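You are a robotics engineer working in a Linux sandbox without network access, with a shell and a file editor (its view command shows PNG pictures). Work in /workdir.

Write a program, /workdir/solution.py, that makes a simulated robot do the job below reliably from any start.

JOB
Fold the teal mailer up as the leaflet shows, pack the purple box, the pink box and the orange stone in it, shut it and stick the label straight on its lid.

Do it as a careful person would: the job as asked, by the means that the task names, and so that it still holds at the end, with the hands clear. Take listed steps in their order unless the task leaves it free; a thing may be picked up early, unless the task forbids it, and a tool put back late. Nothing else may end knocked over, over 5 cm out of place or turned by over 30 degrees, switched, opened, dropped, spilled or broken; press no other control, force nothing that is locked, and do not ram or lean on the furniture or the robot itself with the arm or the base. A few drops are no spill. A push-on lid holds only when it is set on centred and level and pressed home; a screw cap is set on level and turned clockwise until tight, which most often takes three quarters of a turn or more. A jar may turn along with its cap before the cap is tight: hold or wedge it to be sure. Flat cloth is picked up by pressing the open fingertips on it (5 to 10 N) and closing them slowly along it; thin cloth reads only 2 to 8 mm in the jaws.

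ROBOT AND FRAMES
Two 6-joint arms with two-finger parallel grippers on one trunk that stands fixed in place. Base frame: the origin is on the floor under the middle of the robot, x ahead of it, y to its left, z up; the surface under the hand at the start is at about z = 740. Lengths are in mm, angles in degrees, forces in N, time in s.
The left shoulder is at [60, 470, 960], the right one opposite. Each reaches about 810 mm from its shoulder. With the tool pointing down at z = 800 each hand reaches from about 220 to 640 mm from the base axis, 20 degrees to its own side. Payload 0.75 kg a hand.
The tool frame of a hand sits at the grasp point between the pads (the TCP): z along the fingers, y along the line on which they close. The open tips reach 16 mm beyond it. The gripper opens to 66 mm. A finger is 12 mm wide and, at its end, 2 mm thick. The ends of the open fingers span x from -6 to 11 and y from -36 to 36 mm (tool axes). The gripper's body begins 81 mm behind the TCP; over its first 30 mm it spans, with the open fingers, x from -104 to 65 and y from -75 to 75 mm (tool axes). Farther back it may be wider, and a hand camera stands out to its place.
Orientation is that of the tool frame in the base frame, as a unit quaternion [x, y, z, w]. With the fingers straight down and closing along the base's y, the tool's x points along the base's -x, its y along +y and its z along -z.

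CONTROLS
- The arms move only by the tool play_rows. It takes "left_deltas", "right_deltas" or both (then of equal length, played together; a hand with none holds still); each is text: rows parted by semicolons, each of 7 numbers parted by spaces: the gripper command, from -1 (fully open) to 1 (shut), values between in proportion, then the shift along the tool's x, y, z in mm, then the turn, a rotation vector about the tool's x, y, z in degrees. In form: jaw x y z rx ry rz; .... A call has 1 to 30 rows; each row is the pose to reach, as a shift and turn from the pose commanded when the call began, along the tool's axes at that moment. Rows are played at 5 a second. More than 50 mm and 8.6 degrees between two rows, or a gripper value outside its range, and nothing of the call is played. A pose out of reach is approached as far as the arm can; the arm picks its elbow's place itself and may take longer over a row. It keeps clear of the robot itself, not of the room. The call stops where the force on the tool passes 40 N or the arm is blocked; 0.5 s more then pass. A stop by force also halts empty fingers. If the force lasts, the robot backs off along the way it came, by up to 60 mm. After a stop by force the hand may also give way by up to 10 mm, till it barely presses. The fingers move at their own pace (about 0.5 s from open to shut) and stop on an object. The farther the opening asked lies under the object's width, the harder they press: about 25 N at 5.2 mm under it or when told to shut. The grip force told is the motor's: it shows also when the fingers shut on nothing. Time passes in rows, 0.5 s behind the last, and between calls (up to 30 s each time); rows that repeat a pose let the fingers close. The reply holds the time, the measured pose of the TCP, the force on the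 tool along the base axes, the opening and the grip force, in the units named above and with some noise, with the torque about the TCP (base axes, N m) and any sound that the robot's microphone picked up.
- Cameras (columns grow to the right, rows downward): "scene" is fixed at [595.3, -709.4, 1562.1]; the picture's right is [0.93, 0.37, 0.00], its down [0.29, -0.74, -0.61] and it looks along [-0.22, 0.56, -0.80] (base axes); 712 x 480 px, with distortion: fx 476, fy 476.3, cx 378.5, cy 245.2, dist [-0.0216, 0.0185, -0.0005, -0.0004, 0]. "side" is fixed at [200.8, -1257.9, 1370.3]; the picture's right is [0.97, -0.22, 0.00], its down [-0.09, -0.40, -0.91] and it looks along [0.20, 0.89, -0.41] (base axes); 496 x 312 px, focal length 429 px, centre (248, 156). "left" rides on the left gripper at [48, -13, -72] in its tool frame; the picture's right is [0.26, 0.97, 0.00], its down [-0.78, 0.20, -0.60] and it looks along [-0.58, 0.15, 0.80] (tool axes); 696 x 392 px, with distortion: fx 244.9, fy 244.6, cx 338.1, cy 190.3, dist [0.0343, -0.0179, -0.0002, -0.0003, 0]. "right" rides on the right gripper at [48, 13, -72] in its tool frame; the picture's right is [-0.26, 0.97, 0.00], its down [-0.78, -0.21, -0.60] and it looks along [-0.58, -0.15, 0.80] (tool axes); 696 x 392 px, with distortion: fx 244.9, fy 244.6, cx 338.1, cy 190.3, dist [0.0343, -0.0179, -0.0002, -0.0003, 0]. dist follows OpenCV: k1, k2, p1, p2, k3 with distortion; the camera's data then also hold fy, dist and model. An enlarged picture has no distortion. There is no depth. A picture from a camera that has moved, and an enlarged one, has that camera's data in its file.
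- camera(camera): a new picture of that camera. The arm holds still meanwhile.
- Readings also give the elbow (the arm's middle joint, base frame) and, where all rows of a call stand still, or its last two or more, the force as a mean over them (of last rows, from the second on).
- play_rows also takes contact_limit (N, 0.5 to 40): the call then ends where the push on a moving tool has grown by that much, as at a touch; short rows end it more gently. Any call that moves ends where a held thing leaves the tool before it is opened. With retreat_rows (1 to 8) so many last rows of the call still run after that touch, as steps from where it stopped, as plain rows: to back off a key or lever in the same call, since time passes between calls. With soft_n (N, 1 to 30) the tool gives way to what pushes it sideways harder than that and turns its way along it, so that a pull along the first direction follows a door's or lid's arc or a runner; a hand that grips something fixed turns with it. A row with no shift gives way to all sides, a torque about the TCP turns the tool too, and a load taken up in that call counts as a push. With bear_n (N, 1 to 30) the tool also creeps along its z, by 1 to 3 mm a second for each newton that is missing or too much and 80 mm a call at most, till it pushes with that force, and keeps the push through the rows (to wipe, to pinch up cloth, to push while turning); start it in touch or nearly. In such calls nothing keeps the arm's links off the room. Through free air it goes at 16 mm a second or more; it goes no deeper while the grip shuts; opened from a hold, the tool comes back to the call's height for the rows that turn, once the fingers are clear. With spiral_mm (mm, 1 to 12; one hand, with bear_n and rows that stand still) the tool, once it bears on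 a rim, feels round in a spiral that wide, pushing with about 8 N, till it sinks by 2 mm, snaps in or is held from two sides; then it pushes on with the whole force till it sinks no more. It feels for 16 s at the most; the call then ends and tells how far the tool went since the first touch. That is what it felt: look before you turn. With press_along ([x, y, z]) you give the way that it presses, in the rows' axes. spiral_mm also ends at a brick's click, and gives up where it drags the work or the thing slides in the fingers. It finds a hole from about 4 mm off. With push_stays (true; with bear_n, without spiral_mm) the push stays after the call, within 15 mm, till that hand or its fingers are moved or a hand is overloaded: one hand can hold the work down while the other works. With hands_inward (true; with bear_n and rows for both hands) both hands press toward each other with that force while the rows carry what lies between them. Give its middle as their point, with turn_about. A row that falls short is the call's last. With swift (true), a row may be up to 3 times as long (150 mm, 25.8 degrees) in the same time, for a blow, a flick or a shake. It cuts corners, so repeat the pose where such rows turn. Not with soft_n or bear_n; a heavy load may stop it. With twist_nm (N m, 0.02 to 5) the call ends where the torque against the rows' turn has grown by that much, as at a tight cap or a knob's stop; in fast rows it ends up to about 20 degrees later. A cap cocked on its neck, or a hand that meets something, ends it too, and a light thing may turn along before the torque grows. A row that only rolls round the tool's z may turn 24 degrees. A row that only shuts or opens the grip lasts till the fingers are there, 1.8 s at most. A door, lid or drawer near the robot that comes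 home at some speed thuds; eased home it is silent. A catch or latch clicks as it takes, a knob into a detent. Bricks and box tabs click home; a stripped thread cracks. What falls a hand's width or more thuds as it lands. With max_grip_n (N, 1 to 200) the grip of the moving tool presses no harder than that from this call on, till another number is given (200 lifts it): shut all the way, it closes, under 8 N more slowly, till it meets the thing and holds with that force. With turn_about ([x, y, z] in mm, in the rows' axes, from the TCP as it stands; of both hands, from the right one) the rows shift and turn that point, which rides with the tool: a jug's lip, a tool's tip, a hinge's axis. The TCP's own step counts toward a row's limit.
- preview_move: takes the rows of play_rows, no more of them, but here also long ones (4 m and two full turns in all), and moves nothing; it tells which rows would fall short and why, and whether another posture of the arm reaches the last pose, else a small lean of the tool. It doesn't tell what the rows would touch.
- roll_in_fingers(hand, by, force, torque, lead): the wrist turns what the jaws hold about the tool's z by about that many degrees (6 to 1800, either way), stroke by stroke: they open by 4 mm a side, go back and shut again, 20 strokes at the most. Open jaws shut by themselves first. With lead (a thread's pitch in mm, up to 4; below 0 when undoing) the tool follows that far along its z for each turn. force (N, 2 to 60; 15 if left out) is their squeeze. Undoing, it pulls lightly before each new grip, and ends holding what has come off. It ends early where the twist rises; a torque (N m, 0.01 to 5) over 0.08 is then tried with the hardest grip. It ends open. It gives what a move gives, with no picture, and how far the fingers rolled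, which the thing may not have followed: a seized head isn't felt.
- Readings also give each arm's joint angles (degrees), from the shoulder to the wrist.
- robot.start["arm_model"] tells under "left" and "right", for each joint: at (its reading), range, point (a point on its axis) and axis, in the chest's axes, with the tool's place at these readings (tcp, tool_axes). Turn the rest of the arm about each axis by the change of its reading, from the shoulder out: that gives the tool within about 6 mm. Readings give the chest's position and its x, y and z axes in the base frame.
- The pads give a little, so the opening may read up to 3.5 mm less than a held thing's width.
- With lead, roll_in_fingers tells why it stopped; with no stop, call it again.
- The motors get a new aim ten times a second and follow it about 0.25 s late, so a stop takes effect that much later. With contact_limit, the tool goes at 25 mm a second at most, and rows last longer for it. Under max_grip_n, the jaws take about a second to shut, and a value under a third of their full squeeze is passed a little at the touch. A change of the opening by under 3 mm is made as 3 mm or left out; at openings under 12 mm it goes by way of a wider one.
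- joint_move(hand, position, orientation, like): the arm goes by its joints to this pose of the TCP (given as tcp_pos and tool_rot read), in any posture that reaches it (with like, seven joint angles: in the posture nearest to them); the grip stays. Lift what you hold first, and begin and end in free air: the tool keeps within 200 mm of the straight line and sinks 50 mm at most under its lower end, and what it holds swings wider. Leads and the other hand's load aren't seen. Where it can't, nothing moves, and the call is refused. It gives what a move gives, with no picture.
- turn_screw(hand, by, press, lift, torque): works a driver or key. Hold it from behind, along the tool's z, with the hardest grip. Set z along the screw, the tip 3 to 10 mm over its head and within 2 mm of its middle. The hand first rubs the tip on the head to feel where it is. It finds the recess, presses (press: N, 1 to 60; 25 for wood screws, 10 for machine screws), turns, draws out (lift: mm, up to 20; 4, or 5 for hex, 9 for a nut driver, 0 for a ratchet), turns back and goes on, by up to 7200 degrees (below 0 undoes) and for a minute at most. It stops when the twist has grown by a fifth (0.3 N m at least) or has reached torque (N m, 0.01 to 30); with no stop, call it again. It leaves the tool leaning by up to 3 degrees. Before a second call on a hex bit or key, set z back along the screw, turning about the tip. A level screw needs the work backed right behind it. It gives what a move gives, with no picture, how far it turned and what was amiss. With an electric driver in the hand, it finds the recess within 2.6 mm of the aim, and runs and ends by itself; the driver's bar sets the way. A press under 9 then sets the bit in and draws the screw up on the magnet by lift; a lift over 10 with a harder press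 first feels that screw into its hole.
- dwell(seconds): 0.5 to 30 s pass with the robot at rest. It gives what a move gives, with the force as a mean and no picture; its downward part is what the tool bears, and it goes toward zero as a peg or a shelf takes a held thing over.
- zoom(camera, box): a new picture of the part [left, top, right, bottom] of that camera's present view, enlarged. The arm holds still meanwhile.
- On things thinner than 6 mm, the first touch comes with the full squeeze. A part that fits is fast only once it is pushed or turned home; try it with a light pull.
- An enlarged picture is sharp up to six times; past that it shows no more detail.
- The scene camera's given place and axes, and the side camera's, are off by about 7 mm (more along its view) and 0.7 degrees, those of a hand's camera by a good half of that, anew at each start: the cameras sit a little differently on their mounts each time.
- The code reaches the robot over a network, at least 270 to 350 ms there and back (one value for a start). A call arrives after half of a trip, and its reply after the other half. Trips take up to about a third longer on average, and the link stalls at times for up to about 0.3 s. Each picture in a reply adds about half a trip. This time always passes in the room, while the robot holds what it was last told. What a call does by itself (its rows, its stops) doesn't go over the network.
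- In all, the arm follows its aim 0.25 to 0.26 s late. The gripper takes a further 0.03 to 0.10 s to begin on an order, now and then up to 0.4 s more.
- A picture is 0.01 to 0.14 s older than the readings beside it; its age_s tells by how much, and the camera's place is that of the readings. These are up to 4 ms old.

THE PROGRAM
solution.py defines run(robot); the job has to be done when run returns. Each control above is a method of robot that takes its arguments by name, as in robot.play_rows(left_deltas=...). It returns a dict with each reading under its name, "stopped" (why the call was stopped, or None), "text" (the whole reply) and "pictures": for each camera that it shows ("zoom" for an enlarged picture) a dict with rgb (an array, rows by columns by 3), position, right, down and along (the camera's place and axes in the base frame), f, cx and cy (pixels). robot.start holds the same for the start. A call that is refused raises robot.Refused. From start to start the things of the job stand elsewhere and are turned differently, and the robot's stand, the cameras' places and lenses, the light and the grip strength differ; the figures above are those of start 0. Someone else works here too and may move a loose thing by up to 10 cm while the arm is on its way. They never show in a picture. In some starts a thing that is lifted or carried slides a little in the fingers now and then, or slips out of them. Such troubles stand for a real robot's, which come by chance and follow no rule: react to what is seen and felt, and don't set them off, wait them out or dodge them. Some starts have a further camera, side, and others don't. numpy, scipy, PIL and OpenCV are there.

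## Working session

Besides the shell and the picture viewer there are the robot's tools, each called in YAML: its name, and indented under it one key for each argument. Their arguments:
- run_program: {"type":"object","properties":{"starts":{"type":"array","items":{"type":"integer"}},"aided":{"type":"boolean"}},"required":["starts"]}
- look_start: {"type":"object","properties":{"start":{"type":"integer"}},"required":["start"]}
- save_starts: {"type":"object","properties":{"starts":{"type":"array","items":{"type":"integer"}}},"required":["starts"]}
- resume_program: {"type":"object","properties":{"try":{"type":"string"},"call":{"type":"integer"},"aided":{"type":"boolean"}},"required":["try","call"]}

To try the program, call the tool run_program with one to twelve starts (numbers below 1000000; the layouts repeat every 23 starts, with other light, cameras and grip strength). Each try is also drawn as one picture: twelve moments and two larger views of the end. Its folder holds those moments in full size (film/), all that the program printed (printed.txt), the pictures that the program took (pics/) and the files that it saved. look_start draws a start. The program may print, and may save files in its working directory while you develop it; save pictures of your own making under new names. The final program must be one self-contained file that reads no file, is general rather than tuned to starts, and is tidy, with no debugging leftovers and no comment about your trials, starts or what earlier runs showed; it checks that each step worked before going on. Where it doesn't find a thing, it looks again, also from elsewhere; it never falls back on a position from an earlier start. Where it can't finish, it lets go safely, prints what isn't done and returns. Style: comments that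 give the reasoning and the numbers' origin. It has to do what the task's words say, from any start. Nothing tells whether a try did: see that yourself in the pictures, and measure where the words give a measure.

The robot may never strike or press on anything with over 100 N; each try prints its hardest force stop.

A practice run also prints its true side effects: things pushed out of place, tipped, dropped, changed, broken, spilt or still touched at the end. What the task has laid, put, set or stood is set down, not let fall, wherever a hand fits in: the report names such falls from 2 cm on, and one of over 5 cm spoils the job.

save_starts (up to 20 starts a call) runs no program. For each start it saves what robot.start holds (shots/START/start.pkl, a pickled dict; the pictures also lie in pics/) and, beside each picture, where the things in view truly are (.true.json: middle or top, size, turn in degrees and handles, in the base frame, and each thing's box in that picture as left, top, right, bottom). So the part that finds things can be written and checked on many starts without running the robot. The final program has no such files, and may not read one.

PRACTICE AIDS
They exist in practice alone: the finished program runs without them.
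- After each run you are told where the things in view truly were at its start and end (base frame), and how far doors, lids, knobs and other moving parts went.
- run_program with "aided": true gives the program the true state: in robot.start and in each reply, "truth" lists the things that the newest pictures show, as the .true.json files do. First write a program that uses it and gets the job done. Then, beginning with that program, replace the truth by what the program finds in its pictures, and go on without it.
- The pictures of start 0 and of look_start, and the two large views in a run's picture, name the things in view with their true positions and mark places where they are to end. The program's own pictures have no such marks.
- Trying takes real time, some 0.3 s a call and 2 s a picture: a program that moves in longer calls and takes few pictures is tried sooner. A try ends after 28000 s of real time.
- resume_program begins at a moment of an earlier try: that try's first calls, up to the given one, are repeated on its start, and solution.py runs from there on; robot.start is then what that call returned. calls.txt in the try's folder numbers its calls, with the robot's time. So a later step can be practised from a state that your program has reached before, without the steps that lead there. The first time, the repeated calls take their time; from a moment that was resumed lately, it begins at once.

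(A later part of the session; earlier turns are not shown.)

```bash
cd /workdir && cat src/b_see.py
```

```text
# ---------------------------------------------------------------- pictures

class View:
    """A picture with its camera. p and R (right, down, along) are the best known true pose."""

    def __init__(self, picture, white=1.0):
        self.readings = None     # of a hand camera: the side, its joint angles and the way they last moved
        self.rgb = np.asarray(picture["rgb"])[..., :3]
        self.p = np.array(picture["position"], float)
        self.R = nearest_rotation(np.column_stack([picture["right"], picture["down"], picture["along"]]).astype(float))
        self.f = vec(picture["f"], picture.get("fy", picture["f"]))
        self.centre = vec(picture["cx"], picture["cy"]) - 0.5
        self.dist = np.array(picture.get("dist", np.zeros(5)), float)
        self.balance(white)

    def balance(self, white):
        """Work out the colours, given how grey looks to this camera."""
        smooth = cv2.GaussianBlur((self.rgb / white).astype(np.float32), (0, 0), 0.6)
        red, green, blue = smooth[..., 0], smooth[..., 1], smooth[..., 2]
        # The card has half as much red as green and blue, under any of the lights; greys give 0.
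        self.teal = (0.7 * green + 0.3 * blue - red) / (green + red + 30)
        self.hue = np.log((smooth[..., ::2] + 5) / (smooth[..., 1:2] + 5))
        self.bright = smooth.max(2)
        self.red = red
        # The robot and the feeder are black or dark grey, and tell nothing about what is behind them.
        self.blind = (self.bright < 60) | ((self.bright < 125) & (np.abs(self.hue).max(2) < 0.18))
        self.card = np.where(self.teal > 0.12, 1.0, -1.0 * ~self.blind).astype(np.float32)

    def seen(self, image, points):
        """An image's values at these points of the room; NaN where they are out of view."""
        ahead = (points - self.p) @ self.R[:, 2] > 0.45 * np.linalg.norm(points - self.p, axis=-1)
        return sample(image, np.where(ahead[..., None], self.project(points), -99))

    def project(self, points, p=None, R=None):
        local = (points - (self.p if p is None else p)) @ (self.R if R is None else R)
        depth = np.maximum(local[..., 2], 1e-3)
        x, y = local[..., 0] / depth, local[..., 1] / depth
        k1, k2, p1, p2, k3 = self.dist
        r = np.minimum(x * x + y * y, 3.2)       # beyond the picture's corners the polynomial folds back
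        gain = 1 + r * (k1 + r * (k2 + r * k3))
        return np.stack([x * gain + 2 * p1 * x * y + p2 * (r + 2 * x * x),
                         y * gain + p1 * (r + 2 * y * y) + 2 * p2 * x * y], -1) * self.f + self.centre

    def rays(self, pixels):
        K = np.array([[self.f[0], 0, self.centre[0]], [0, self.f[1], self.centre[1]], [0, 0, 1]])
        flat = cv2.undistortPoints(np.asarray(pixels, float).reshape(-1, 1, 2), K, self.dist)[:, 0]
        return np.c_[flat, np.ones(len(flat))] @ self.R.T

    def on_plane(self, pixels, z):
        rays = self.rays(pixels)
        return self.p + rays * ((z - self.p[2]) / np.minimum(rays[:, 2:], -1e-3))


def sample(image, pixels):
    """Bilinear lookup; NaN outside the picture."""
    pixels = np.clip(pixels, -1e4, 1e4).astype(np.float32)
    shape = pixels.shape[:-1]
    if pixels.size == 0:
        return np.zeros(shape + image.shape[2:], np.float32)
    grid = pixels if pixels.ndim == 3 else pixels.reshape(-1, 1, 2)
    found = cv2.remap(image.astype(np.float32, copy=False), grid, None, cv2.INTER_LINEAR, borderValue=(np.nan,) * 4)
    return found.reshape(shape + image.shape[2:])


# ---------------------------------------------------------------- the mailer

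# The blank in its own frame: origin in the middle of the floor panel, X to the right along the
# box, Y towards the lid. Measured on rectified pictures of the flat card, which is 3 mm thick.
CARD = 3.0
HALF_X, HALF_Y, WALL = 93.3, 52.6, 58.0


def mirrored(half):
    return half + [(-x, y) for x, y in half[::-1] if x]


def panels():
    """name: (parent, a point on its crease, the way from the crease into the panel, outline)."""
    made = {
        "floor": (None, (0, 0), (0, 1), mirrored([(HALF_X, -HALF_Y), (HALF_X, HALF_Y)])),
        "front": ("floor", (0, -HALF_Y), (0, -1), mirrored([(0, -100), (7, -103), (10, -110), (91, -110), (91, -HALF_Y)])),
        "back": ("floor", (0, HALF_Y), (0, 1), mirrored([(91, HALF_Y), (91, 111.5)])),
        "lid": ("back", (0, 110.7), (0, 1), mirrored([(83, 111.5), (83, 213)])),
        "flap": ("lid", (0, 211.7), (0, 1), mirrored([(78, 213), (78, 240), (76, 250), (71, 257.5), (63, 262.5), (54, 264)])),
    }
    ear = [(91, 55), (135, 55), (139.5, 59), (139.5, 93), (114, 108), (91, 108.5)]
    for s, tag in ((-1, "L"), (1, "R")):
        for name, parent, crease, outline in (
                ("front ear", "front", 90.0, [(x, -y) for x, y in ear]),
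                ("back ear", "back", 90.0, ear),
                ("wing", "lid", 82.0, [(83, 113), (100, 118.5), (110, 126.5), (120, 139), (132, 157), (132, 189), (83, 205)]),
                ("outer", "floor", HALF_X, [(HALF_X, -54), (152.5, -54), (152.5, 54), (HALF_X, 54)]),
                ("top", "outer " + tag, 151.3, [(152.5, -50), (158.2, -49.7), (158.2, 49.7), (152.5, 50)]),
                ("inner", "top " + tag, 158.2, [(158.2, -49.7), (215.2, -46.7), (215.2, 46.7), (158.2, 49.7)])):
            made[f"{name} {tag}"] = (parent, (s * crease, 0), (s, 0), [(s * x, y) for x, y in outline])
    return {name: (parent, vec(*at, 0), vec(*way, 0), np.array(outline, float))
            for name, (parent, at, way, outline) in made.items()}


PANELS = panels()


def rim_samples():
    """Points every 4 mm round each panel: panel name, point, outward normal, and whether the edge is cut."""
    found = {}
    for name, (_, _, _, outline) in PANELS.items():
        turn = np.sign(cv2.contourArea(outline.astype(np.float32), True))
        points, normals = [], []
        for a, b in zip(outline, np.roll(outline, -1, 0)):
            length = np.linalg.norm(b - a)
            if length >= 7:
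                along = (b - a) / length
                for t in np.linspace(2.5, length - 2.5, max(1, int(length / 4))):
                    points.append(np.r_[a + along * t, 0])
                    normals.append(vec(along[1], -along[0], 0) * turn)
        found[name] = np.array(points), np.array(normals)
    return found


RIMS = rim_samples()


def branch(name):
    """A panel with all that hang on it."""
    return [name] + [n for child, (parent, *_) in PANELS.items() if parent == name for n in branch(child)]


class Mailer:
    """Where the mailer lies and how far each crease is folded."""

    def __init__(self, x, y, yaw, angles=None):
        self.x, self.y, self.yaw = x, y, yaw
        self.angles = dict(angles or {name: 0.0 for name in PANELS if name != "floor"})

    def copy(self, **changes):
        made = Mailer(self.x, self.y, self.yaw, self.angles)
        made.__dict__.update(changes)
        return made

    def folded(self, angles):
        return Mailer(self.x, self.y, self.yaw, {**self.angles, **angles})

    @property
    def axes(self):
        return about_z(self.yaw)

    def at(self, x, y, z):
        """A point of the box's frame (z above the table) in the robot's frame."""
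        return self.axes @ vec(x, y, z) + vec(self.x, self.y, TABLE)

    def local(self, point):
        return (np.asarray(point, float) - vec(self.x, self.y, TABLE)) @ self.axes

    def frames(self):
        """For each panel the rotation and shift that take the flat blank's mid-plane to its place."""
        frames = {"floor": (self.axes, vec(self.x, self.y, TABLE + CARD / 2))}
        for name, (parent, crease, way, _) in PANELS.items():
            if parent:
                R, t = frames[parent]
                fold = turned(cross(way, UP) * self.angles[name])
                frames[name] = (R @ fold, t + R @ (crease - fold @ crease))
        return frames

    def on(self, name, x, y, z=0.0):
        """Where the blank's point (x, y) on this panel is, z off its mid-plane towards the inner face."""
        R, t = self.frames()[name]
        return R @ vec(x, y, z) + t


def inside(outline, points):
    """Which of the 2D points lie in the polygon."""
    a, b = outline, np.roll(outline, -1, 0)
    x, y = points[:, :1], points[:, 1:2]
    straddles = (a[:, 1] > y) != (b[:, 1] > y)
    with np.errstate(divide="ignore", invalid="ignore"):
        beyond = x < a[:, 0] + (y - a[:, 1]) * (b[:, 0] - a[:, 0]) / (b[:, 1] - a[:, 1])
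    return (straddles & beyond).sum(1) % 2 == 1


def surface_samples(name):
    outline = PANELS[name][3]
    grid = np.stack(np.meshgrid(*[np.arange(a + 8, b, 18) for a, b in zip(outline.min(0), outline.max(0))]), -1).reshape(-1, 2)
    grid = grid[inside(outline, grid)]
    return np.vstack([RIMS[name][0][::2], np.c_[grid, np.zeros(len(grid))]])


SURFACES = {name: surface_samples(name) for name in PANELS}


def card_points(mailer, names=PANELS):
    frames = mailer.frames()
    return np.vstack([SURFACES[name] @ frames[name][0].T + frames[name][1] for name in names])


def card_along(frames, eye, points):
    """How far along the ray from the eye through each point (1 = the point) the first panel lies."""
    first = np.full(len(points), np.inf)
    for name, (R, t) in frames.items():
        origin, rays = (eye - t) @ R, (points - eye) @ R
        outline = PANELS[name][3]
        for face in (-CARD / 2, CARD / 2):
            with np.errstate(divide="ignore", invalid="ignore"):
                reach = (face - origin[2]) / rays[:, 2]
            hits = origin[:2] + rays[:, :2] * reach[:, None]
            near = np.flatnonzero((reach > 0) & (reach < first) & (hits > outline.min(0)).all(1) & (hits < outline.max(0)).all(1))
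            near = near[inside(outline, hits[near])]
            first[near] = reach[near]
    return first


def outline_points(mailer, view, p, R):
    """The points of the card's faces that lie on its outline in this view.

    Returns their panel's name, their place on the blank, their pixels and the outline's normal there."""
    frames = mailer.frames()
    names, spots, points, normals, tangents = [], [], [], [], []
    for name, (Q, t) in frames.items():
        rim, out = RIMS[name]
        rim = rim + UP * CARD / 2 * np.sign((p - t) @ Q[:, 2])
        names += [name] * len(rim)
        spots.append(rim)
        points.append(rim @ Q.T + t)
        normals.append(out @ Q.T)
        tangents.append(np.cross(out, UP) @ Q.T)
    names, spots, points, normals, tangents = np.array(names), *map(np.vstack, (spots, points, normals, tangents))
    pixels = view.project(points, p, R)
    height, width = view.teal.shape
    keep = ((points - p) @ R[:, 2] > 25) & (pixels > 4).all(1) & (pixels < (width - 5, height - 5)).all(1)
    names, spots, points, normals, tangents, pixels = (a[keep] for a in (names, spots, points, normals, tangents, pixels))
    sight = points - p
    sight /= np.linalg.norm(sight, axis=1)[:, None]
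    side = np.cross(tangents, sight)
    side /= np.linalg.norm(side, axis=1)[:, None] + 1e-9
    facing = (side * normals).sum(1)
    side *= np.sign(facing)[:, None]
    keep = (np.abs(facing) > 0.15) & np.isinf(card_along(frames, p, points + 4 * side))
    along = view.project(points + 0.5 * tangents, p, R) - pixels
    across = np.c_[along[:, 1], -along[:, 0]] / (np.linalg.norm(along, axis=1)[:, None] + 1e-9)
    across *= np.sign((across * (view.project(points + 0.5 * side, p, R) - pixels)).sum(1))[:, None]
    return names[keep], spots[keep], pixels[keep], across[keep]


def teal_edges(view, pixels, across, reach):
    """Along each normal the nearest strong step from teal to something that is not the (black) robot."""
    steps = np.arange(-reach - 4, reach + 4.1, 0.5)
    line = pixels[:, None] + across[:, None] * steps[None, :, None]
    teal, red = sample(view.teal, line), sample(view.red, line)
    drop = np.nan_to_num(teal[:, 6:-10] - teal[:, 10:-6])
    clean = (teal[:, 2:-14] > 0.13) & (teal[:, 14:-2] < 0.08) & (red[:, 16:] > 62)
    rank = np.where(clean, drop * (1 - 0.4 * np.abs(steps[8:-8]) / reach), 0)
    best, rows = rank.argmax(1), np.arange(len(pixels))
    window = np.clip(best[:, None] + np.arange(-3, 4), 0, drop.shape[1] - 1)
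    weight = np.maximum(drop[rows[:, None], window], 0) ** 2 + 1e-9
    offset = (weight * steps[8:-8][window]).sum(1) / weight.sum(1)
    return pixels + across * offset[:, None], rank[rows, best] > 0.05


def fit_mailer(mailer, views, loose, camera_sigma, reaches=(24, 14, 8, 5, 3, 3)):
    """Fit the mailer's outline to the views.

    loose maps "x", "y", "yaw" and crease names to how far each may be off (one sigma); each camera may be
    off by camera_sigma (mm, degrees). Returns the fitted mailer, the cameras' poses, and details of the fit."""
    keys = list(loose)
    sigma = np.r_[[loose[k] for k in keys], np.tile(np.repeat(camera_sigma, 3), len(views))]
    x = np.zeros(len(sigma))

    def state(x):
        made = mailer.copy()
        for key, change in zip(keys, x):
            if key in made.angles:
                made.angles[key] += change
            else:
                setattr(made, key, getattr(made, key) + change)
        shifts = x[len(keys):].reshape(-1, 6)
        return made, [(v.p + d[:3], turned(d[3:]) @ v.R) for v, d in zip(views, shifts)]

    def misses(x, matches):
        made, poses = state(x)
        frames = made.frames()
        out = []
        for view, pose, (groups, spots, target, across) in zip(views, poses, matches):
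            points = np.empty_like(spots)
            for name, rows in groups.items():
                points[rows] = spots[rows] @ frames[name][0].T + frames[name][1]
            out.append(((view.project(points, *pose) - target) * across).sum(1))
        return np.concatenate(out)

    for reach in reaches:
        made, poses = state(x)
        matches, expected = [], 0
        for view, pose in zip(views, poses):
            names, spots, pixels, across = outline_points(made, view, *pose)
            target, seen = teal_edges(view, pixels, across, reach)
            expected += int((sample(view.red, pixels + 3 * across) > 62).sum() + (sample(view.teal, pixels + 3 * across) > 0.13).sum())
            groups = {name: np.flatnonzero(names[seen] == name) for name in set(names[seen])}
            matches.append((groups, spots[seen], target[seen], across[seen]))
        scale = max(0.7, reach / 5)
        for _ in range(2):
            miss = misses(x, matches)
            J = np.column_stack([(misses(x + d, matches) - miss) / 0.02 for d in 0.02 * np.eye(len(x))])
            # Neighbouring points err alike, so a point counts as much as a pixel error of twice the scale.
            weight = 1 / (1 + (miss / scale) ** 2) / (2 * scale) ** 2
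            information = (J.T * weight) @ J
            x = x - np.linalg.solve(information + np.diag(sigma ** -2.0), (J.T * weight) @ miss + x / sigma ** 2)
    good = int((np.abs(misses(x, matches)) < 1.5).sum())
    spread = np.sqrt(np.diag(np.linalg.inv(information + np.diag(sigma ** -2.0))))
    return (*state(x), dict(good=good, share=good / max(expected, 1), information=information, spread=dict(zip(keys, spread))))


def search_mailer(mailer, views):
    """The place within 130 mm and 45 degrees of the expected one where most of the card's surface looks teal."""
    shifts = np.stack(np.meshgrid(*[np.arange(-128.0, 129, 8)] * 2, [0]), -1).reshape(-1, 1, 3)
    best = (-np.inf, None)
    for turn in range(-44, 45, 4):
        points = card_points(mailer.copy(yaw=mailer.yaw + turn))[::6] + shifts
        score = sum(np.nan_to_num(view.seen(view.card, points)).mean(1) for view in views)
        dx, dy, _ = shifts[score.argmax(), 0]
        best = max(best, (score.max(), mailer.copy(x=mailer.x + dx, y=mailer.y + dy, yaw=mailer.yaw + turn)), key=lambda b: b[0])
    return best[1]


def silhouette(view, mailer, names):
    mask, frames = np.zeros(view.card.shape, np.uint8), mailer.frames()
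    for name in names:
        R, t = frames[name]
        cv2.fillPoly(mask, [np.round(np.clip(view.project(RIMS[name][0] @ R.T + t), -2000, 2000)).astype(np.int32)], 1)
    return mask


def scan_crease(mailer, views, name):
    """The mailer with this crease at the angle at which its panels best fill the teal that the others leave over."""
    spare = [view.card * (1 - silhouette(view, mailer, [n for n in PANELS if n not in branch(name)])) for view in views]

    def score(angle):
        # Where the views cannot tell, two pixels a degree keep the expected angle.
        shape = mailer.folded({name: angle})
        return sum((image * silhouette(view, shape, branch(name))).sum() for view, image in zip(views, spare)) - 2 * abs(angle - mailer.angles[name])

    return mailer.folded({name: max([mailer.angles[name], *range(0, 121, 3)], key=score)})
```

```bash
cd /workdir && cat src/b_things.py src/c_cal.py
```

```text
# ---------------------------------------------------------------- finding things

GOODS = {"orange stone": (83, 53, 18), "pink box": (78, 40, 16), "purple box": (118, 28, 16)}
HUES = {"orange stone": (0.36, -0.36), "pink box": (0.46, 0.20), "purple box": (0.21, 0.42)}     # log of red and blue over green
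LABEL = vec(100, 92)
FEED = TABLE + 75        # the height at which the feeder offers the label
WHOLE_TABLE = ((150, -750), (800, 650))
FOUND = 0.25             # a match that scores less is chance


def oblong(x, y0, y1=None):
    y0, y1 = (-y0, y0) if y1 is None else (y0, y1)
    return np.array([(-x, y0), (x, y0), (x, y1), (-x, y1)], float)


def oval(x, y):
    return np.array([(x * cosd(a), y * sind(a)) for a in range(0, 360, 15)])


def region(middle, radius):
    return middle[:2] - radius, middle[:2] + radius


def level_grid(area, cell, z):
    """Points of a level plane: rows run along x, columns along y."""
    return np.stack(np.meshgrid(*[np.arange(a, b, cell) for a, b in zip(*area)], [z], indexing="ij"), -1)[:, :, 0].astype(float)


def vote(values):
    """The mean of what the views say (1 for, -1 against), drawn towards 0 where few say anything."""
    values = np.nan_to_num(values)
    return values.sum(0) / ((values != 0).sum(0) + 0.2)


def match(evidence, pattern, area, yaws, cell):
    """Lay a pattern of (weight, outline) parts at every place and turn on the evidence, a function of level points.

    Returns the score, which is 1 for a perfect match, the place and the turn."""
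    half = int(max(np.linalg.norm(outline, axis=1).max() for _, outline in pattern) / cell) + 1
    points = level_grid((np.subtract(area[0], half * cell), np.add(area[1], half * cell)), cell, 0)
    image, best = evidence(points).astype(np.float32), (-np.inf, None, None)
    for yaw in yaws:
        template = np.zeros((2 * half + 1,) * 2, np.float32)
        for weight, outline in pattern:
            corners = (outline @ about_z(yaw)[:2, :2].T)[:, ::-1] / cell + half
            cv2.fillPoly(template, [np.round(16 * corners).astype(np.int32)], weight, shift=4)
        score = cv2.matchTemplate(image, template, cv2.TM_CCORR) / np.abs(template).sum()
        row, column = np.unravel_index(score.argmax(), score.shape)
        if score[row, column] > best[0]:
            best = (score[row, column], points[row + half, column + half, :2], wrap(yaw))
    return best


def match_finely(evidence, pattern, area, period):
    _, place, yaw = match(evidence, pattern, area, range(0, period, 6), 4)
    return match(evidence, pattern, region(place, 7), yaw + np.arange(-8, 8.1, 0.5), 0.7)


def find_blank(views):
    """Search every place and turn for the flat blank. Returns it and how well it matched."""
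    def evidence(points):
        return vote([view.seen(np.where(view.teal > 0.13, 1.0, -1.0 * (view.red > 75)), points + UP * (TABLE + CARD)) for view in views])

    outlines = [outline for *_, outline in PANELS.values()]
    pattern = [(-1, o + 14 * np.sign(o - o.mean(0))) for o in outlines] + [(1, o) for o in outlines]
    score, place, yaw = match(evidence, pattern, WHOLE_TABLE, range(0, 360, 4), 5)
    return Mailer(*place, yaw), score


def coloured(view, name):
    """From -1 to 1: whether each pixel has this thing's colour. Its white print is filled in."""
    hue = unit(HUES[name])
    along, across = view.hue @ hue, np.abs(view.hue @ (hue[1], -hue[0]))
    has = np.clip(along / 0.12 - 2, -1, 1) * ~view.blind
    return np.where(across < 0.36 * along + 0.02, has, -1.0 * ~view.blind)


def find_goods(views, name, area=WHOLE_TABLE, base=TABLE):
    """Where one of the goods lies, and how well it matched."""
    length, width, height = GOODS[name]
    shape, heights = (oval, (0.3, 0.7)) if "stone" in name else (oblong, (0, 1))
    images = [coloured(view, name) for view in views]

    def evidence(points):
        # A point is under the thing where both the thing's foot and its top there have its colour.
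        return vote([np.minimum(*(view.seen(image, points + UP * (base + height * h)) for h in heights)) for view, image in zip(views, images)])

    pattern = [(-1, shape(length / 2 + 6, width / 2 + 6)), (1, shape(length / 2, width / 2)), (0.3, shape(length / 2 - 6, width / 2 - 6))]
    score, place, yaw = match_finely(evidence, pattern, area, 180)
    return Thing((*place, base + height / 2), yaw, GOODS[name]), score


def find_label(views, area=WHOLE_TABLE):
    """Where the white label lies on its dark feeder, and how well it matched."""
    def evidence(points):
        # The fingers darken a part of each picture, so where there are many, half of them are enough to call a point light.
        light = vote([np.clip(view.seen(view.bright, points + UP * FEED) / 25 - 5.6, -1, 1) for view in views])
        return np.minimum(1, 2 * light + 1) if len(views) > 3 else light

    pattern = [(0.7, oblong(80, -50, 115)), (0, oblong(62, -16, 97)), (-1, oblong(58, -12, 93)), (1, oblong(*LABEL / 2)), (0.3, oblong(42, 38)), (0, oblong(35, -36, -18))]
    score, place, yaw = match_finely(evidence, pattern, area, 360)
    return Thing((*place, FEED - 3), yaw, (*LABEL, 8)), score


def find_leaflet(views):
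    """The leaflet on its stand, and how well it matched: two rows of five teal drawings on a page that leans back."""
    drawings = [(u + du, w) for u in range(-162, 163, 81) for du in (-18, 0, 18) for w in (58, 72, 188, 202)]
    paper = [(u, w) for u in range(-200, 201, 20) for w in (12, 132)]
    page = np.array([(u, w * cosd(63), w * sind(63)) for u, w in drawings + paper])
    images = [np.clip(view.teal / 0.04 - 1, -1, 1) * ~view.blind for view in views]

    def search(area, cell, yaws):
        feet, best = level_grid(area, cell, TABLE).reshape(-1, 1, 3), (-np.inf, None, None)
        for yaw in yaws:
            votes = vote([view.seen(image, feet + page @ about_z(yaw).T) for view, image in zip(views, images)])
            score = (votes[:, :len(drawings)].mean(1) - votes[:, len(drawings):].mean(1)) / 2
            best = max(best, (score.max(), feet[score.argmax(), 0], yaw), key=lambda b: b[0])
        return best

    _, foot, yaw = search(((400, -600), (800, 400)), 16, (-100, -90, -80))
    score, foot, yaw = search(region(foot, 24), 4, yaw + np.arange(-6, 7, 2))
    leaflet = Thing(foot + about_z(yaw) @ vec(0, 88, 132), yaw, (426, 200, 265))
    leaflet.solid = Solid([[foot + leaflet.axes @ vec(*corner, z) for corner in oblong(213, y, 188)] for y, z in ((-12, 0), (122, 268))])
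    return leaflet, score


def find_table(views, mailer):
    """The corners of the table's top within reach: the light grey oblong, square to the robot, that the blank lies on."""
    points = level_grid(((100, -900), (650, 900)), 4, TABLE)
    grey = vote([view.seen(np.where((np.abs(view.hue).max(2) < 0.07) | (view.teal > 0.13), 1.0, -1.0) * ~view.blind, points) for view in views])
    # The blank may hang over the edge, so it does not count. Other things cover only a part of any line across the table.
    for _, _, _, outline in PANELS.values():
        grey[inside(outline, mailer.local(points.reshape(-1, 3))[:, :2]).reshape(grey.shape)] = np.nan
    middle = int((mailer.y + 900) / 4)
    rows = [np.percentile(row[np.isfinite(row)], 60) for row in grey[:80, max(0, middle - 100):middle + 60]]
    front = np.cumsum(np.subtract(rows, 0.6)).argmin()
    lines = np.percentile(np.nan_to_num(grey[front:], nan=1), 70, axis=0) - 0.8
    right, left = (mailer.y + s * 4 * np.cumsum(lines[middle::s]).argmax() for s in (-1, 1))
    return vec(points[front, 0, 0] + 2, right), vec(800, left)


def grey_of(views, mailer):
    """How a camera shows the grey table beside the flat blank."""
    spots = np.array([mailer.at(s * x, y, 0) for s in (1, -1) for x, y in ((180, 75), (180, -75), (160, 120), (160, 170), (120, 230), (100, 260), (235, 0))])
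    colours = np.vstack([view.seen(view.rgb, spots) for view in views])
    colours = colours[(np.nan_to_num(colours).min(1) > 120) & (colours.max(1) < 250)]
    return np.median(colours / colours.mean(1, keepdims=True), 0) if len(colours) > 3 else 1.0


def feeder_of(label):
    """The label overhangs the feeder's front."""
    return Thing((*(label.middle + label.axes @ vec(0, 41, 0))[:2], (TABLE + FEED) / 2), label.yaw, (120, 110, FEED - TABLE))


# ---------------------------------------------------------------- calibrating the arms

def finger_wire(opening):
    """Points on the outline of the last 25 mm of both fingers, as the hand camera sees them, and points just past them."""
    edges = (((12.4, 12.8, -9), (7.2, 2.2, 16), 7), ((7.2, 0, 16), (-2.5, 0, 16), 3), ((-2.5, 0, 16), (-11.1, 2.3, -9), 7))
    points, beyond = [], []
    for s in (-1, 1):
        for a, b, count in edges:
            a, b = (vec(v[0], s * (v[1] + opening / 2), v[2]) for v in (a, b))
            for f in np.linspace(0.15, 0.85, count) if count > 3 else (0.35, 0.55, 0.75):
                points.append(a + (b - a) * f)
                beyond.append(points[-1] + 0.3 * s * unit(b - a))
    return np.array(points), np.array(beyond)


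def camera_seat(arm, views):
    """How far the hand camera sits from its nominal place, from the open fingers' outline in its pictures."""
    view = views[0]
    image = np.mean([v.bright for v in views], 0)       # the fingers stay, the background averages out
    points, beyond = finger_wire(66)

    def pixels(shift):
        return view.project(points - shift, arm.lens, arm.lens_axes)

    along = view.project(beyond, arm.lens, arm.lens_axes) - pixels(0)
    out = np.c_[-along[:, 1], along[:, 0]] / np.linalg.norm(along, axis=1)[:, None]
    grid = np.stack(np.meshgrid(*[np.arange(-13.0, 14)] * 3), -1).reshape(-1, 1, 3)
    tone = np.log(image + 15)
    contrast = np.clip(sample(tone, pixels(grid) + 2 * out) - sample(tone, pixels(grid) - 2 * out), -0.5, 0.7)
    shift = grid[np.argmax(contrast.mean(1) - 2e-4 * (grid[:, 0] ** 2).sum(1)), 0]
    steps = np.arange(-4, 4.1, 0.25)
    for _ in range(3):
        line = sample(image, pixels(shift)[:, None] + out[:, None] * steps[None, :, None])
        rise = np.maximum(line[:, 8:] - line[:, :-8], 0) ** 4 + 1e-6
        target = pixels(shift) + out * ((rise * steps[4:-4]).sum(1) / rise.sum(1))[:, None]
        shift = least_squares(lambda d: np.r_[((pixels(d) - target) * out).sum(1), 0.05 * d], shift, loss="soft_l1", f_scale=0.4).x
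    return shift


class Sighting:
    """A hand camera's pose relative to the mailer, with the arm's readings at that moment."""

    def __init__(self, arm, mailer, pose, information):
        self.side, self.q, self.way, self.load = arm.side, arm.q.copy(), arm.way.copy(), arm.load_signs(arm.q)
        self.p, self.R = mailer.local(pose[0]), mailer.axes.T @ pose[1]
        into = np.kron(np.eye(2), mailer.axes)
        # What the error model leaves unexplained is about 0.7 mm and 0.15 degrees.
        covariance = np.linalg.inv(into.T @ information @ into + 1e-4 * np.eye(6)) + np.diag([0.5] * 3 + [0.02] * 3)
        self.whiten = np.linalg.cholesky(np.linalg.inv(covariance)).T


def calibrate(arms, mailer, sightings, seats):
    """Fit both arms' errors and the mailer's place to the sightings. Returns the mailer and each sighting's misfit."""
    sigma = {side: ERROR_SIGMA.copy() for side in SIDES}
    prior = {side: np.zeros(30) for side in SIDES}
    for side, seat in seats.items():
        prior[side][SEAT][:3], sigma[side][SEAT][:3] = seat, 0.4

    def misses(side, error, place):
        placed = Mailer(*place)
        out = [(error - prior[side]) / sigma[side]]
        for s in sightings:
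            if s.side == side:
                p, R = arms[side].camera_pose(s.q, error, s.way, s.load)
                out.append(s.whiten @ np.r_[placed.local(p) - s.p, np.degrees(cv2.Rodrigues(placed.axes.T @ R @ s.R.T)[0].ravel())])
        return np.concatenate(out)

    x = np.r_[arms["left"].error, arms["right"].error, mailer.x, mailer.y, mailer.yaw]
    for _ in range(4):
        normal, gradient, misfit = np.eye(63) * 1e-4, np.zeros(63), []
        for k, side in enumerate(SIDES):
            columns = np.r_[30 * k:30 * k + 30, 60:63]
            own = x[columns]
            miss = misses(side, own[:30], own[30:])
            J = np.column_stack([(misses(side, (own + d)[:30], (own + d)[30:]) - miss) / 0.01 for d in 0.01 * np.eye(33)])
            size = np.sqrt((miss[30:].reshape(-1, 6) ** 2).mean(1))
            weight = np.r_[np.ones(30), np.repeat(1 / np.maximum(size / 1.5, 1), 6)]
            normal[np.ix_(columns, columns)] += (J.T * weight) @ J
            gradient[columns] += (J.T * weight) @ miss
            misfit += list(size)
        x = x - np.linalg.solve(normal, gradient)
    arms["left"].error, arms["right"].error = x[:30], x[30:60]
    return mailer.copy(x=x[60], y=x[61], yaw=x[62]), np.array(misfit)
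```

```bash
cd /workdir && cat src/d_shape.py src/e_survey.py
```

```text
# ---------------------------------------------------------------- keeping the hands clear

class Solid:
    """A convex body, given as rings of four corners each."""

    def __init__(self, rings):
        rings = np.array(rings, float)
        self.planes = np.unique(ConvexHull(rings.reshape(-1, 3)).equations.round(4), axis=0)
        edges = [(r[k], r[k - 1]) for r in rings for k in range(4)] + [(a[k], b[k]) for a, b in zip(rings, rings[1:]) for k in range(4)]
        self.points = np.unique(np.vstack([np.linspace(a, b, int(np.linalg.norm(b - a) / 22) + 2) for a, b in edges]).round(2), axis=0)

    def distance(self, points):
        return (points @ self.planes[:, :3].T + self.planes[:, 3]).max(1)


def block(middle, axes, size):
    return Solid([[middle + axes @ (vec(a, b, c) * size / 2) for a, b in ((-1, -1), (1, -1), (1, 1), (-1, 1))] for c in (-1, 1)])


class Thing:
    """A block that stands level: its middle, the heading of its first side, and its size."""

    def __init__(self, middle, yaw, size):
        self.middle, self.yaw, self.size = np.array(middle, float), yaw, np.array(size, float)
        self.axes = about_z(yaw)
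        self.solid = block(self.middle, self.axes, self.size)

    def gap(self, points):
        """How near the points come, seen from above."""
        return (np.abs((points - self.middle) @ self.axes) - self.size / 2)[:, :2].max(1).min()


def hand_part(*sections):
    """From rectangular sections: depth behind the fingertips, x from, x to, y from, y to."""
    return Solid([[(x0, y0, -d), (x1, y0, -d), (x1, y1, -d), (x0, y1, -d)] for d, x0, x1, y0, y1 in sections])


# Measured on pictures of the gripper; the origin is the point between the fingertips' ends.
FINGER = hand_part((0, -4.8, 4.9, 0, 2.2), (30, -16, 14, 0, 14), (65, -28, 28, 0, 25), (90, -28, 28, 0, 25))
PALM = (hand_part((88, -32, 28, -75, 75), (125, -32, 28, -75, 75)),       # rail
        hand_part((125, -37, 33, -35, 35), (245, -37, 33, -35, 35)),      # motor and wrist
        hand_part((86, 28, 64, -26, 26), (122, 28, 64, -26, 26)),         # the camera in use
        hand_part((100, -114, -32, -26, 26), (165, -114, -32, -26, 26)))  # the stalk opposite
PALM_POINTS = np.vstack([part.points for part in PALM])


def hand_points(station):
    """Points on the palm and on the fingers of a hand at this station."""
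    tip, R, jaw = station
    finger = FINGER.points + (0, 16.5 * (1 - jaw), 0)
    return PALM_POINTS @ R.T + tip, np.vstack([finger, finger * (1, -1, 1)]) @ R.T + tip


def hand_distance(station, points, fingers=True):
    """How near the points come to the hand, or to its palm alone."""
    tip, R, jaw = station
    local = (points - tip) @ R
    local = local[(np.abs(local - (-25, 0, -120)) < (140, 125, 175)).all(1)]
    if not len(local):
        return 50.0
    parts = [part.distance(local).min() for part in PALM]
    if fingers:
        parts.append(FINGER.distance(np.c_[local[:, 0], np.abs(local[:, 1]) - 16.5 * (1 - jaw), local[:, 2]]).min())
    return min(parts)


def hands_apart(a, b):
    """The gap between two hands at these stations, less 4 mm as their shapes are only sampled."""
    return min(hand_distance(a, np.vstack(hand_points(b))), hand_distance(b, np.vstack(hand_points(a)))) - 4


def plate_distance(points):
    """The plate that carries the arms ends at x = 175 and is 833 high."""
    return np.maximum(points[:, 0] - 175, points[:, 2] - 833).min()


class Surroundings:
    """What a hand has to keep clear of: the table, the robot's own plate, things, card that stands up, the other hand."""

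    def __init__(self, things, mailers, touched=(), others=(), load=None):
        self.things, self.others, self.load = things, others, load
        card = np.unique(np.vstack([card_points(m, [name for name in PANELS if name not in touched or name == "floor"]) for m in mailers]).round(1), axis=0)
        self.points = np.vstack([card[card[:, 2] > TABLE + 8]] + [thing.points for thing in things])

    def clearance(self, station):
        palm, fingers = hand_points(station)
        hand = np.vstack([palm, fingers])
        gaps = [palm[:, 2].min() - TABLE - CARD, plate_distance(hand), hand_distance(station, self.points)]
        gaps += [thing.distance(hand).min() for thing in self.things]
        gaps += [hands_apart(station, other) for other in self.others]
        if self.load:
            tip, R = station[:2]
            gaps += [self.load.distance((self.points - tip) @ R).min(), plate_distance(self.load.points @ R.T + tip)]
            gaps += [thing.distance(self.load.points @ R.T + tip).min() for thing in self.things]
        return min(gaps)


def some(stations, count=5):
    return [stations[k] for k in np.unique(np.linspace(0, len(stations) - 1, count).round().astype(int))]


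def cheapest(plans):
    """Of plans that begin with their cost."""
    return min(plans, key=lambda plan: plan[0], default=(np.inf, None, None, None))


def leaning(out, lean, slant=0.0, roll=0.0):
    """Tool axes: the fingers down and closing along out, the wrist leaning towards out, then slanted round it."""
    return turned(out * slant) @ tool_axes(-UP * cosd(lean) - out * sind(lean), out) @ about_z(roll)


def low_corner(R, width=2.2):
    """How far a fingertip's lowest corner lies under its middle."""
    return 5 * abs(R[2, 0]) + width * abs(R[2, 1])


def backed(station, distance, jaw=None):
    """The station drawn back along the fingers."""
    return station[0] - distance * station[1][:, 2], station[1], station[2] if jaw is None else jaw


def raised(station, height):
    return (station[0] + UP * height,) + tuple(station[1:])


class Hands(Rig):
    """The robot, choosing among ways to hold its hands and finding paths between them.

    A station is the place of the fingertips, the tool's axes and the jaw. A way is a cost and a list of stations."""

    def __init__(self, robot):
        super().__init__(robot)
        self.mailer = None
        self.things = {}         # what else stands on the table, by name

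    def station(self, side):
        return self.arms[side].aim() + (self.arms[side].jaw,)

    def around(self, side, touched=(), mailers=None, others=None):
        others = [self.station(other_side(side))] if others is None else others
        things = [thing.solid for name, thing in self.things.items() if name not in touched]
        return Surroundings(things, mailers or [self.mailer or Mailer(400, 0, -90)], touched, others, self.load)

    def rank(self, side, ways, around, count=1, wanted=20):
        """The cheapest ways, once tight reach and a clearance of less than wanted (mm) are charged for."""
        arm, reached, found = self.arms[side], [], []
        for cost, stations in ways:
            q, room = arm.postures(stations)
            # Between stations that are near each other the hand goes straight, so no joint may swing round.
            near = np.linalg.norm(np.diff([s[0] for s in stations], axis=0), axis=1) < 90
            if room.min() > 0 and np.abs(np.diff(q, axis=0))[near].max(initial=0) < 100:
                reached.append((cost + max(0, 30 - room.min()) ** 2 / 30 + np.abs(q[:, 5]).max() / 60, len(reached), stations, q))
        for cost, _, stations, q in sorted(reached):
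            if len(found) >= count and cost >= found[count - 1][0]:
                break
            gap = wanted
            for station, angles in zip(some(stations), some(q)):
                if gap > 3:
                    # The robot shuns its plate by its own readings, which are a little off.
                    tcp, R = arm.chain(angles)[:2]
                    gap = min(gap, around.clearance(station), plate_distance(np.vstack(hand_points((tcp + R @ TIP, R, station[2])))) - 3)
            if gap > 3:
                found = sorted(found + [(cost + (wanted - gap) ** 2 / 6, stations)], key=lambda f: f[0])
        return found[:count]

    def best(self, side, ways, around, wanted=20):
        return (self.rank(side, ways, around, 1, wanted) or [(np.inf, None)])[0]

    def choose(self, side, ways, around, purpose):
        stations = self.best(side, ways, around)[1]
        if stations is None:
            raise Trouble(f"the {side} hand has no room to {purpose}")
        return stations

    def either(self, ways, touched, mailer=None, wanted=20):
        """The cost, the hand and the stations of the cheapest way that either hand has alone."""
        ways = list(ways)
        plans = {side: self.best(side, ways, self.around(side, touched, [mailer or self.mailer], []), wanted) for side in SIDES}
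        return cheapest((cost, side, stations) for side, (cost, stations) in plans.items())

    def pair(self, side, ways, touched, helps, held, mailers):
        """The cost, the hand and its stations, and the other hand's, which stays at the end of its way to help.

        Loose goods are left out of account, as they can be put aside."""
        works = self.rank(side, ways, self.around(side, [*touched, *GOODS], mailers[:1], []), 20)
        holds = self.rank(other_side(side), helps, self.around(other_side(side), [*held, *GOODS], mailers, []), 300) if works else []
        found = (np.inf, side, None, None)
        for (cost, work), (more, hold) in itertools.product(works, holds):
            gap = 20
            for a, b in itertools.product(some(work)[::-1], hold[::-1]) if cost + more < found[0] else ():
                gap = min(gap, hands_apart(a, b))
                if gap <= 3:
                    break
            else:
                found = cheapest([found, (cost + more + (20 - gap) ** 2 / 6, side, work, hold)])
        return found

    def travel(self, side, goal, settle=False):
        """Go from one free place to another by the joints, over whatever stands between."""
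        arm, around, start = self.arms[side], self.around(side), self.station(side)
        enough = min(25, around.clearance(start) - 2, around.clearance(goal) - 2)
        paths = []
        for height in (0, 40, 80, 130, 190, 250):
            ends = []
            for tip, R, jaw in (start, goal):
                above = [(tip + UP * height + unit((arm.points[1] - tip) * (1, 1, 0)) * back, R, jaw) for back in range(0, height + 1, 20)]
                ends.append(above[np.argmax(np.minimum(arm.postures(above)[1], 3))])
            q = arm.postures([start] + ends + [goal])[0]
            rows = []
            for a, b, jaw in zip(q, q[1:], (start[2], goal[2], goal[2])):
                count = int(np.ceil(np.abs((b - a) / (3, 3, 4, 7, 6, 7)).max() + 1e-6))
                rows += [(a + (b - a) * f, jaw) for f in np.arange(1, count + 1) / count]
            poses = [arm.true_pose(q, way=np.zeros(6)) + (jaw,) for q, jaw in rows[::2]]
            paths.append((min(around.clearance((tcp + R @ TIP, R, jaw)) for tcp, R, jaw in poses), rows))
            if paths[-1][0] >= enough:
                break
        rows = max(paths, key=lambda path: path[0])[1]
        rows[-1] = (arm.posture(*goal[:2], rows[-1][0])[0], goal[2])
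        self.play(side, rows, settle)

    def rest(self, side):
        """The hand's station beside the work, high and out of the way."""
        return vec(300, 400 * self.arms[side].sign, 1000), tool_axes(-UP, vec(0, 1, 0)), OPEN

    def park(self, side):
        if np.linalg.norm(self.station(side)[0] - self.rest(side)[0]) > 5:
            self.travel(side, self.rest(side))

    def approach(self, side, stations):
        """Bring a hand to the first of its stations, after sending the other aside if that one is near any."""
        other = self.station(other_side(side))
        if min(np.linalg.norm(other[0] - s[0]) for s in stations) < 330:
            self.park(other_side(side))
        self.travel(side, stations[0])


# ---------------------------------------------------------------- getting to know the scene

class Surveyor(Hands):
    def __init__(self, robot):
        super().__init__(robot)
        self.white = {}          # how grey looks to each hand camera
        self.table = None        # its near right and far left corner

    def look(self, camera):
        view = View(self.call("camera", camera=camera)["pictures"][camera], self.white.get(camera, 1.0))
        if camera in SIDES:
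            arm = self.arms[camera]
            view.readings = camera, arm.q.copy(), arm.way.copy()
            view.p, view.R = arm.camera_pose(arm.q)
        return view

    def peer_ways(self, side, target, distance, slant):
        """Ways to look at a spot from so many degrees off the vertical. It shows in the part of the picture that the fingers leave free."""
        arm = self.arms[side]
        out = unit((target - arm.points[0]) * (1, 1, 0))
        for lean, roll, more in itertools.product((-10, 0, 15, 30, 45), range(-180, 180, 20), (0, 60, 120)):
            R = tool_axes(out * sind(lean) - UP * cosd(lean), cross(UP, out)) @ about_z(roll)
            sight = R @ arm.lens_axes @ vec(0, -sind(12), cosd(12))
            cost = abs(np.degrees(np.arccos(-sight[2])) - slant) / 2 + slant * abs(roll) / 400 + more / 6
            yield cost, [(target - (distance + more) * sight + R @ (TIP - arm.lens), R, SHUT)]

    def peer(self, side, target, distance, slant=0):
        self.travel(side, *self.choose(side, self.peer_ways(side, target, distance, slant), self.around(side), "look"))
        return self.look(side)

    def overlook(self, distance):
        """Pictures of the whole table from above."""
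        views = []
        for side in SIDES:
            self.park(other_side(side))
            views += [self.peer(side, vec(x, y * self.arms[side].sign, TABLE), distance) for x, y in ((350, 420), (520, 370), (520, 130), (330, 130))]
        self.park(side)
        return views

    def take_stock(self, views):
        """Note where the things stand. Returns the names of those that these views do not show."""
        for side in SIDES:
            own = [view for view in views if view.readings[0] == side]
            for view in own:
                view.p, view.R = self.arms[side].camera_pose(view.readings[1], way=view.readings[2])
            self.white[side] = grey_of(own, self.mailer)
            for view in own:
                view.balance(self.white[side])
        self.table = find_table(views, self.mailer)
        found = {name: find_goods(views, name, self.table) for name in GOODS}
        found["label"] = max((find_label([view], self.table) for view in views), key=lambda f: f[1])
        found["leaflet"] = find_leaflet(views)
        self.things = {name: thing for name, (thing, score) in found.items() if score > FOUND}
        if "label" in self.things:
            self.things["feeder"] = feeder_of(self.things["label"])
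        return [name for name in (*GOODS, "label") if name not in self.things]

    def calibrate_arm(self, side, sightings, seats):
        """Look at the flat blank from postures like those of the work, and fit the arm's errors to what is seen."""
        arm, views, misfit = self.arms[side], [], []
        middle = self.mailer.at(0, 20, 0)
        out = unit((middle - arm.points[0]) * (1, 1, 0))
        across = cross(UP, out) * arm.sign
        # How far short of the blank's middle and how high the fingertips are, their lean out and across, and their roll.
        for short, height, lean, slant, roll in ((90, 230, 5, 0, 0), (60, 150, 15, -20, 40), (60, 110, 35, -25, 0), (20, 110, 35, 25, 10),
                                                 (50, 120, 10, 30, -50), (40, 100, 25, 0, -100), (100, 90, 0, 0, 50)):
            R = tool_axes(out * np.tan(np.radians(lean)) + across * np.tan(np.radians(slant)) - UP, cross(UP, out)) @ about_z(arm.sign * roll)
            ways = [(abs(more), [(middle - out * (short + more) + UP * height, R, OPEN)]) for more in range(-60, 200, 20)]
            stations = self.best(side, ways, self.around(side), 40)[1]
            if stations:
                self.travel(side, stations[0])
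                views.append(self.look(side))
                self.sight(arm, views[-1], sightings)
                if len(views) >= 3:
                    seats[side] = camera_seat(arm, views)
                self.mailer, misfit = calibrate(self.arms, self.mailer, sightings, seats)
        self.park(side)
        # The error model explains sightings of a blank that lay still to about one sigma.
        if sum(s.side == side for s in sightings) < max(5, len(views) - 1) or max(misfit) > 3:
            raise Trouble(f"the {side} hand's pictures of the blank do not agree")

    def sight(self, arm, view, sightings):
        """Work out from the flat blank's outline where this picture was taken."""
        wide = sum(s.side == arm.side for s in sightings) < 3
        tries = [self.mailer] + ([find_blank([view])[0]] if wide else [])
        fits = [(fit_mailer(m, [view], {}, (12, 4), (40, 28, 20, 14, 8, 5, 3, 3) if wide else (20, 14, 8, 5, 3, 3)), m) for m in tries]
        (_, poses, fit), placed = max(fits, key=lambda f: f[0][2]["good"])
        if fit["good"] >= 60 and fit["share"] > 0.6:
            sightings.append(Sighting(arm, placed, poses[0], fit["information"]))

    def survey(self):
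        """Find everything roughly, so as to keep clear of it; calibrate the arms on the blank; then find it exactly."""
        views = self.overlook(480)
        self.mailer = find_blank(views)[0]
        self.take_stock(views)
        sightings, seats = [], {}
        for side in SIDES:
            self.calibrate_arm(side, sightings, seats)
        if self.take_stock(views):
            missing = self.take_stock(self.overlook(400))
            if missing:
                raise Trouble(f"the {missing[0]} is nowhere to be seen")

    def locate(self, *creases, sides=SIDES):
        """Find the mailer again with these hands' cameras. Any angle is allowed for the named creases."""
        for distance, slant in ((340, 45), (380, 25), (460, 0)):
            views = [self.peer(side, self.mailer.at(0, 30, 30), distance, slant) for side in sides]
            for mailer in (self.mailer, None):
                mailer = mailer or search_mailer(self.mailer, views)
                for name in creases:
                    mailer = scan_crease(mailer, views, name)
                loose = {"x": 15, "y": 15, "yaw": 6, **{name: 4 for name, angle in mailer.angles.items() if abs(angle) > 5 or name in creases}}
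                # Calibrated, the cameras are good to 0.7 mm and 0.15 degrees.
                mailer, _, fit = fit_mailer(mailer, views, loose, (0.7, 0.15))
                if fit["share"] > 0.6 and fit["good"] > 50:
                    self.mailer = mailer
                    return
        raise Trouble("the mailer is not to be seen in the shape that it should have")
```

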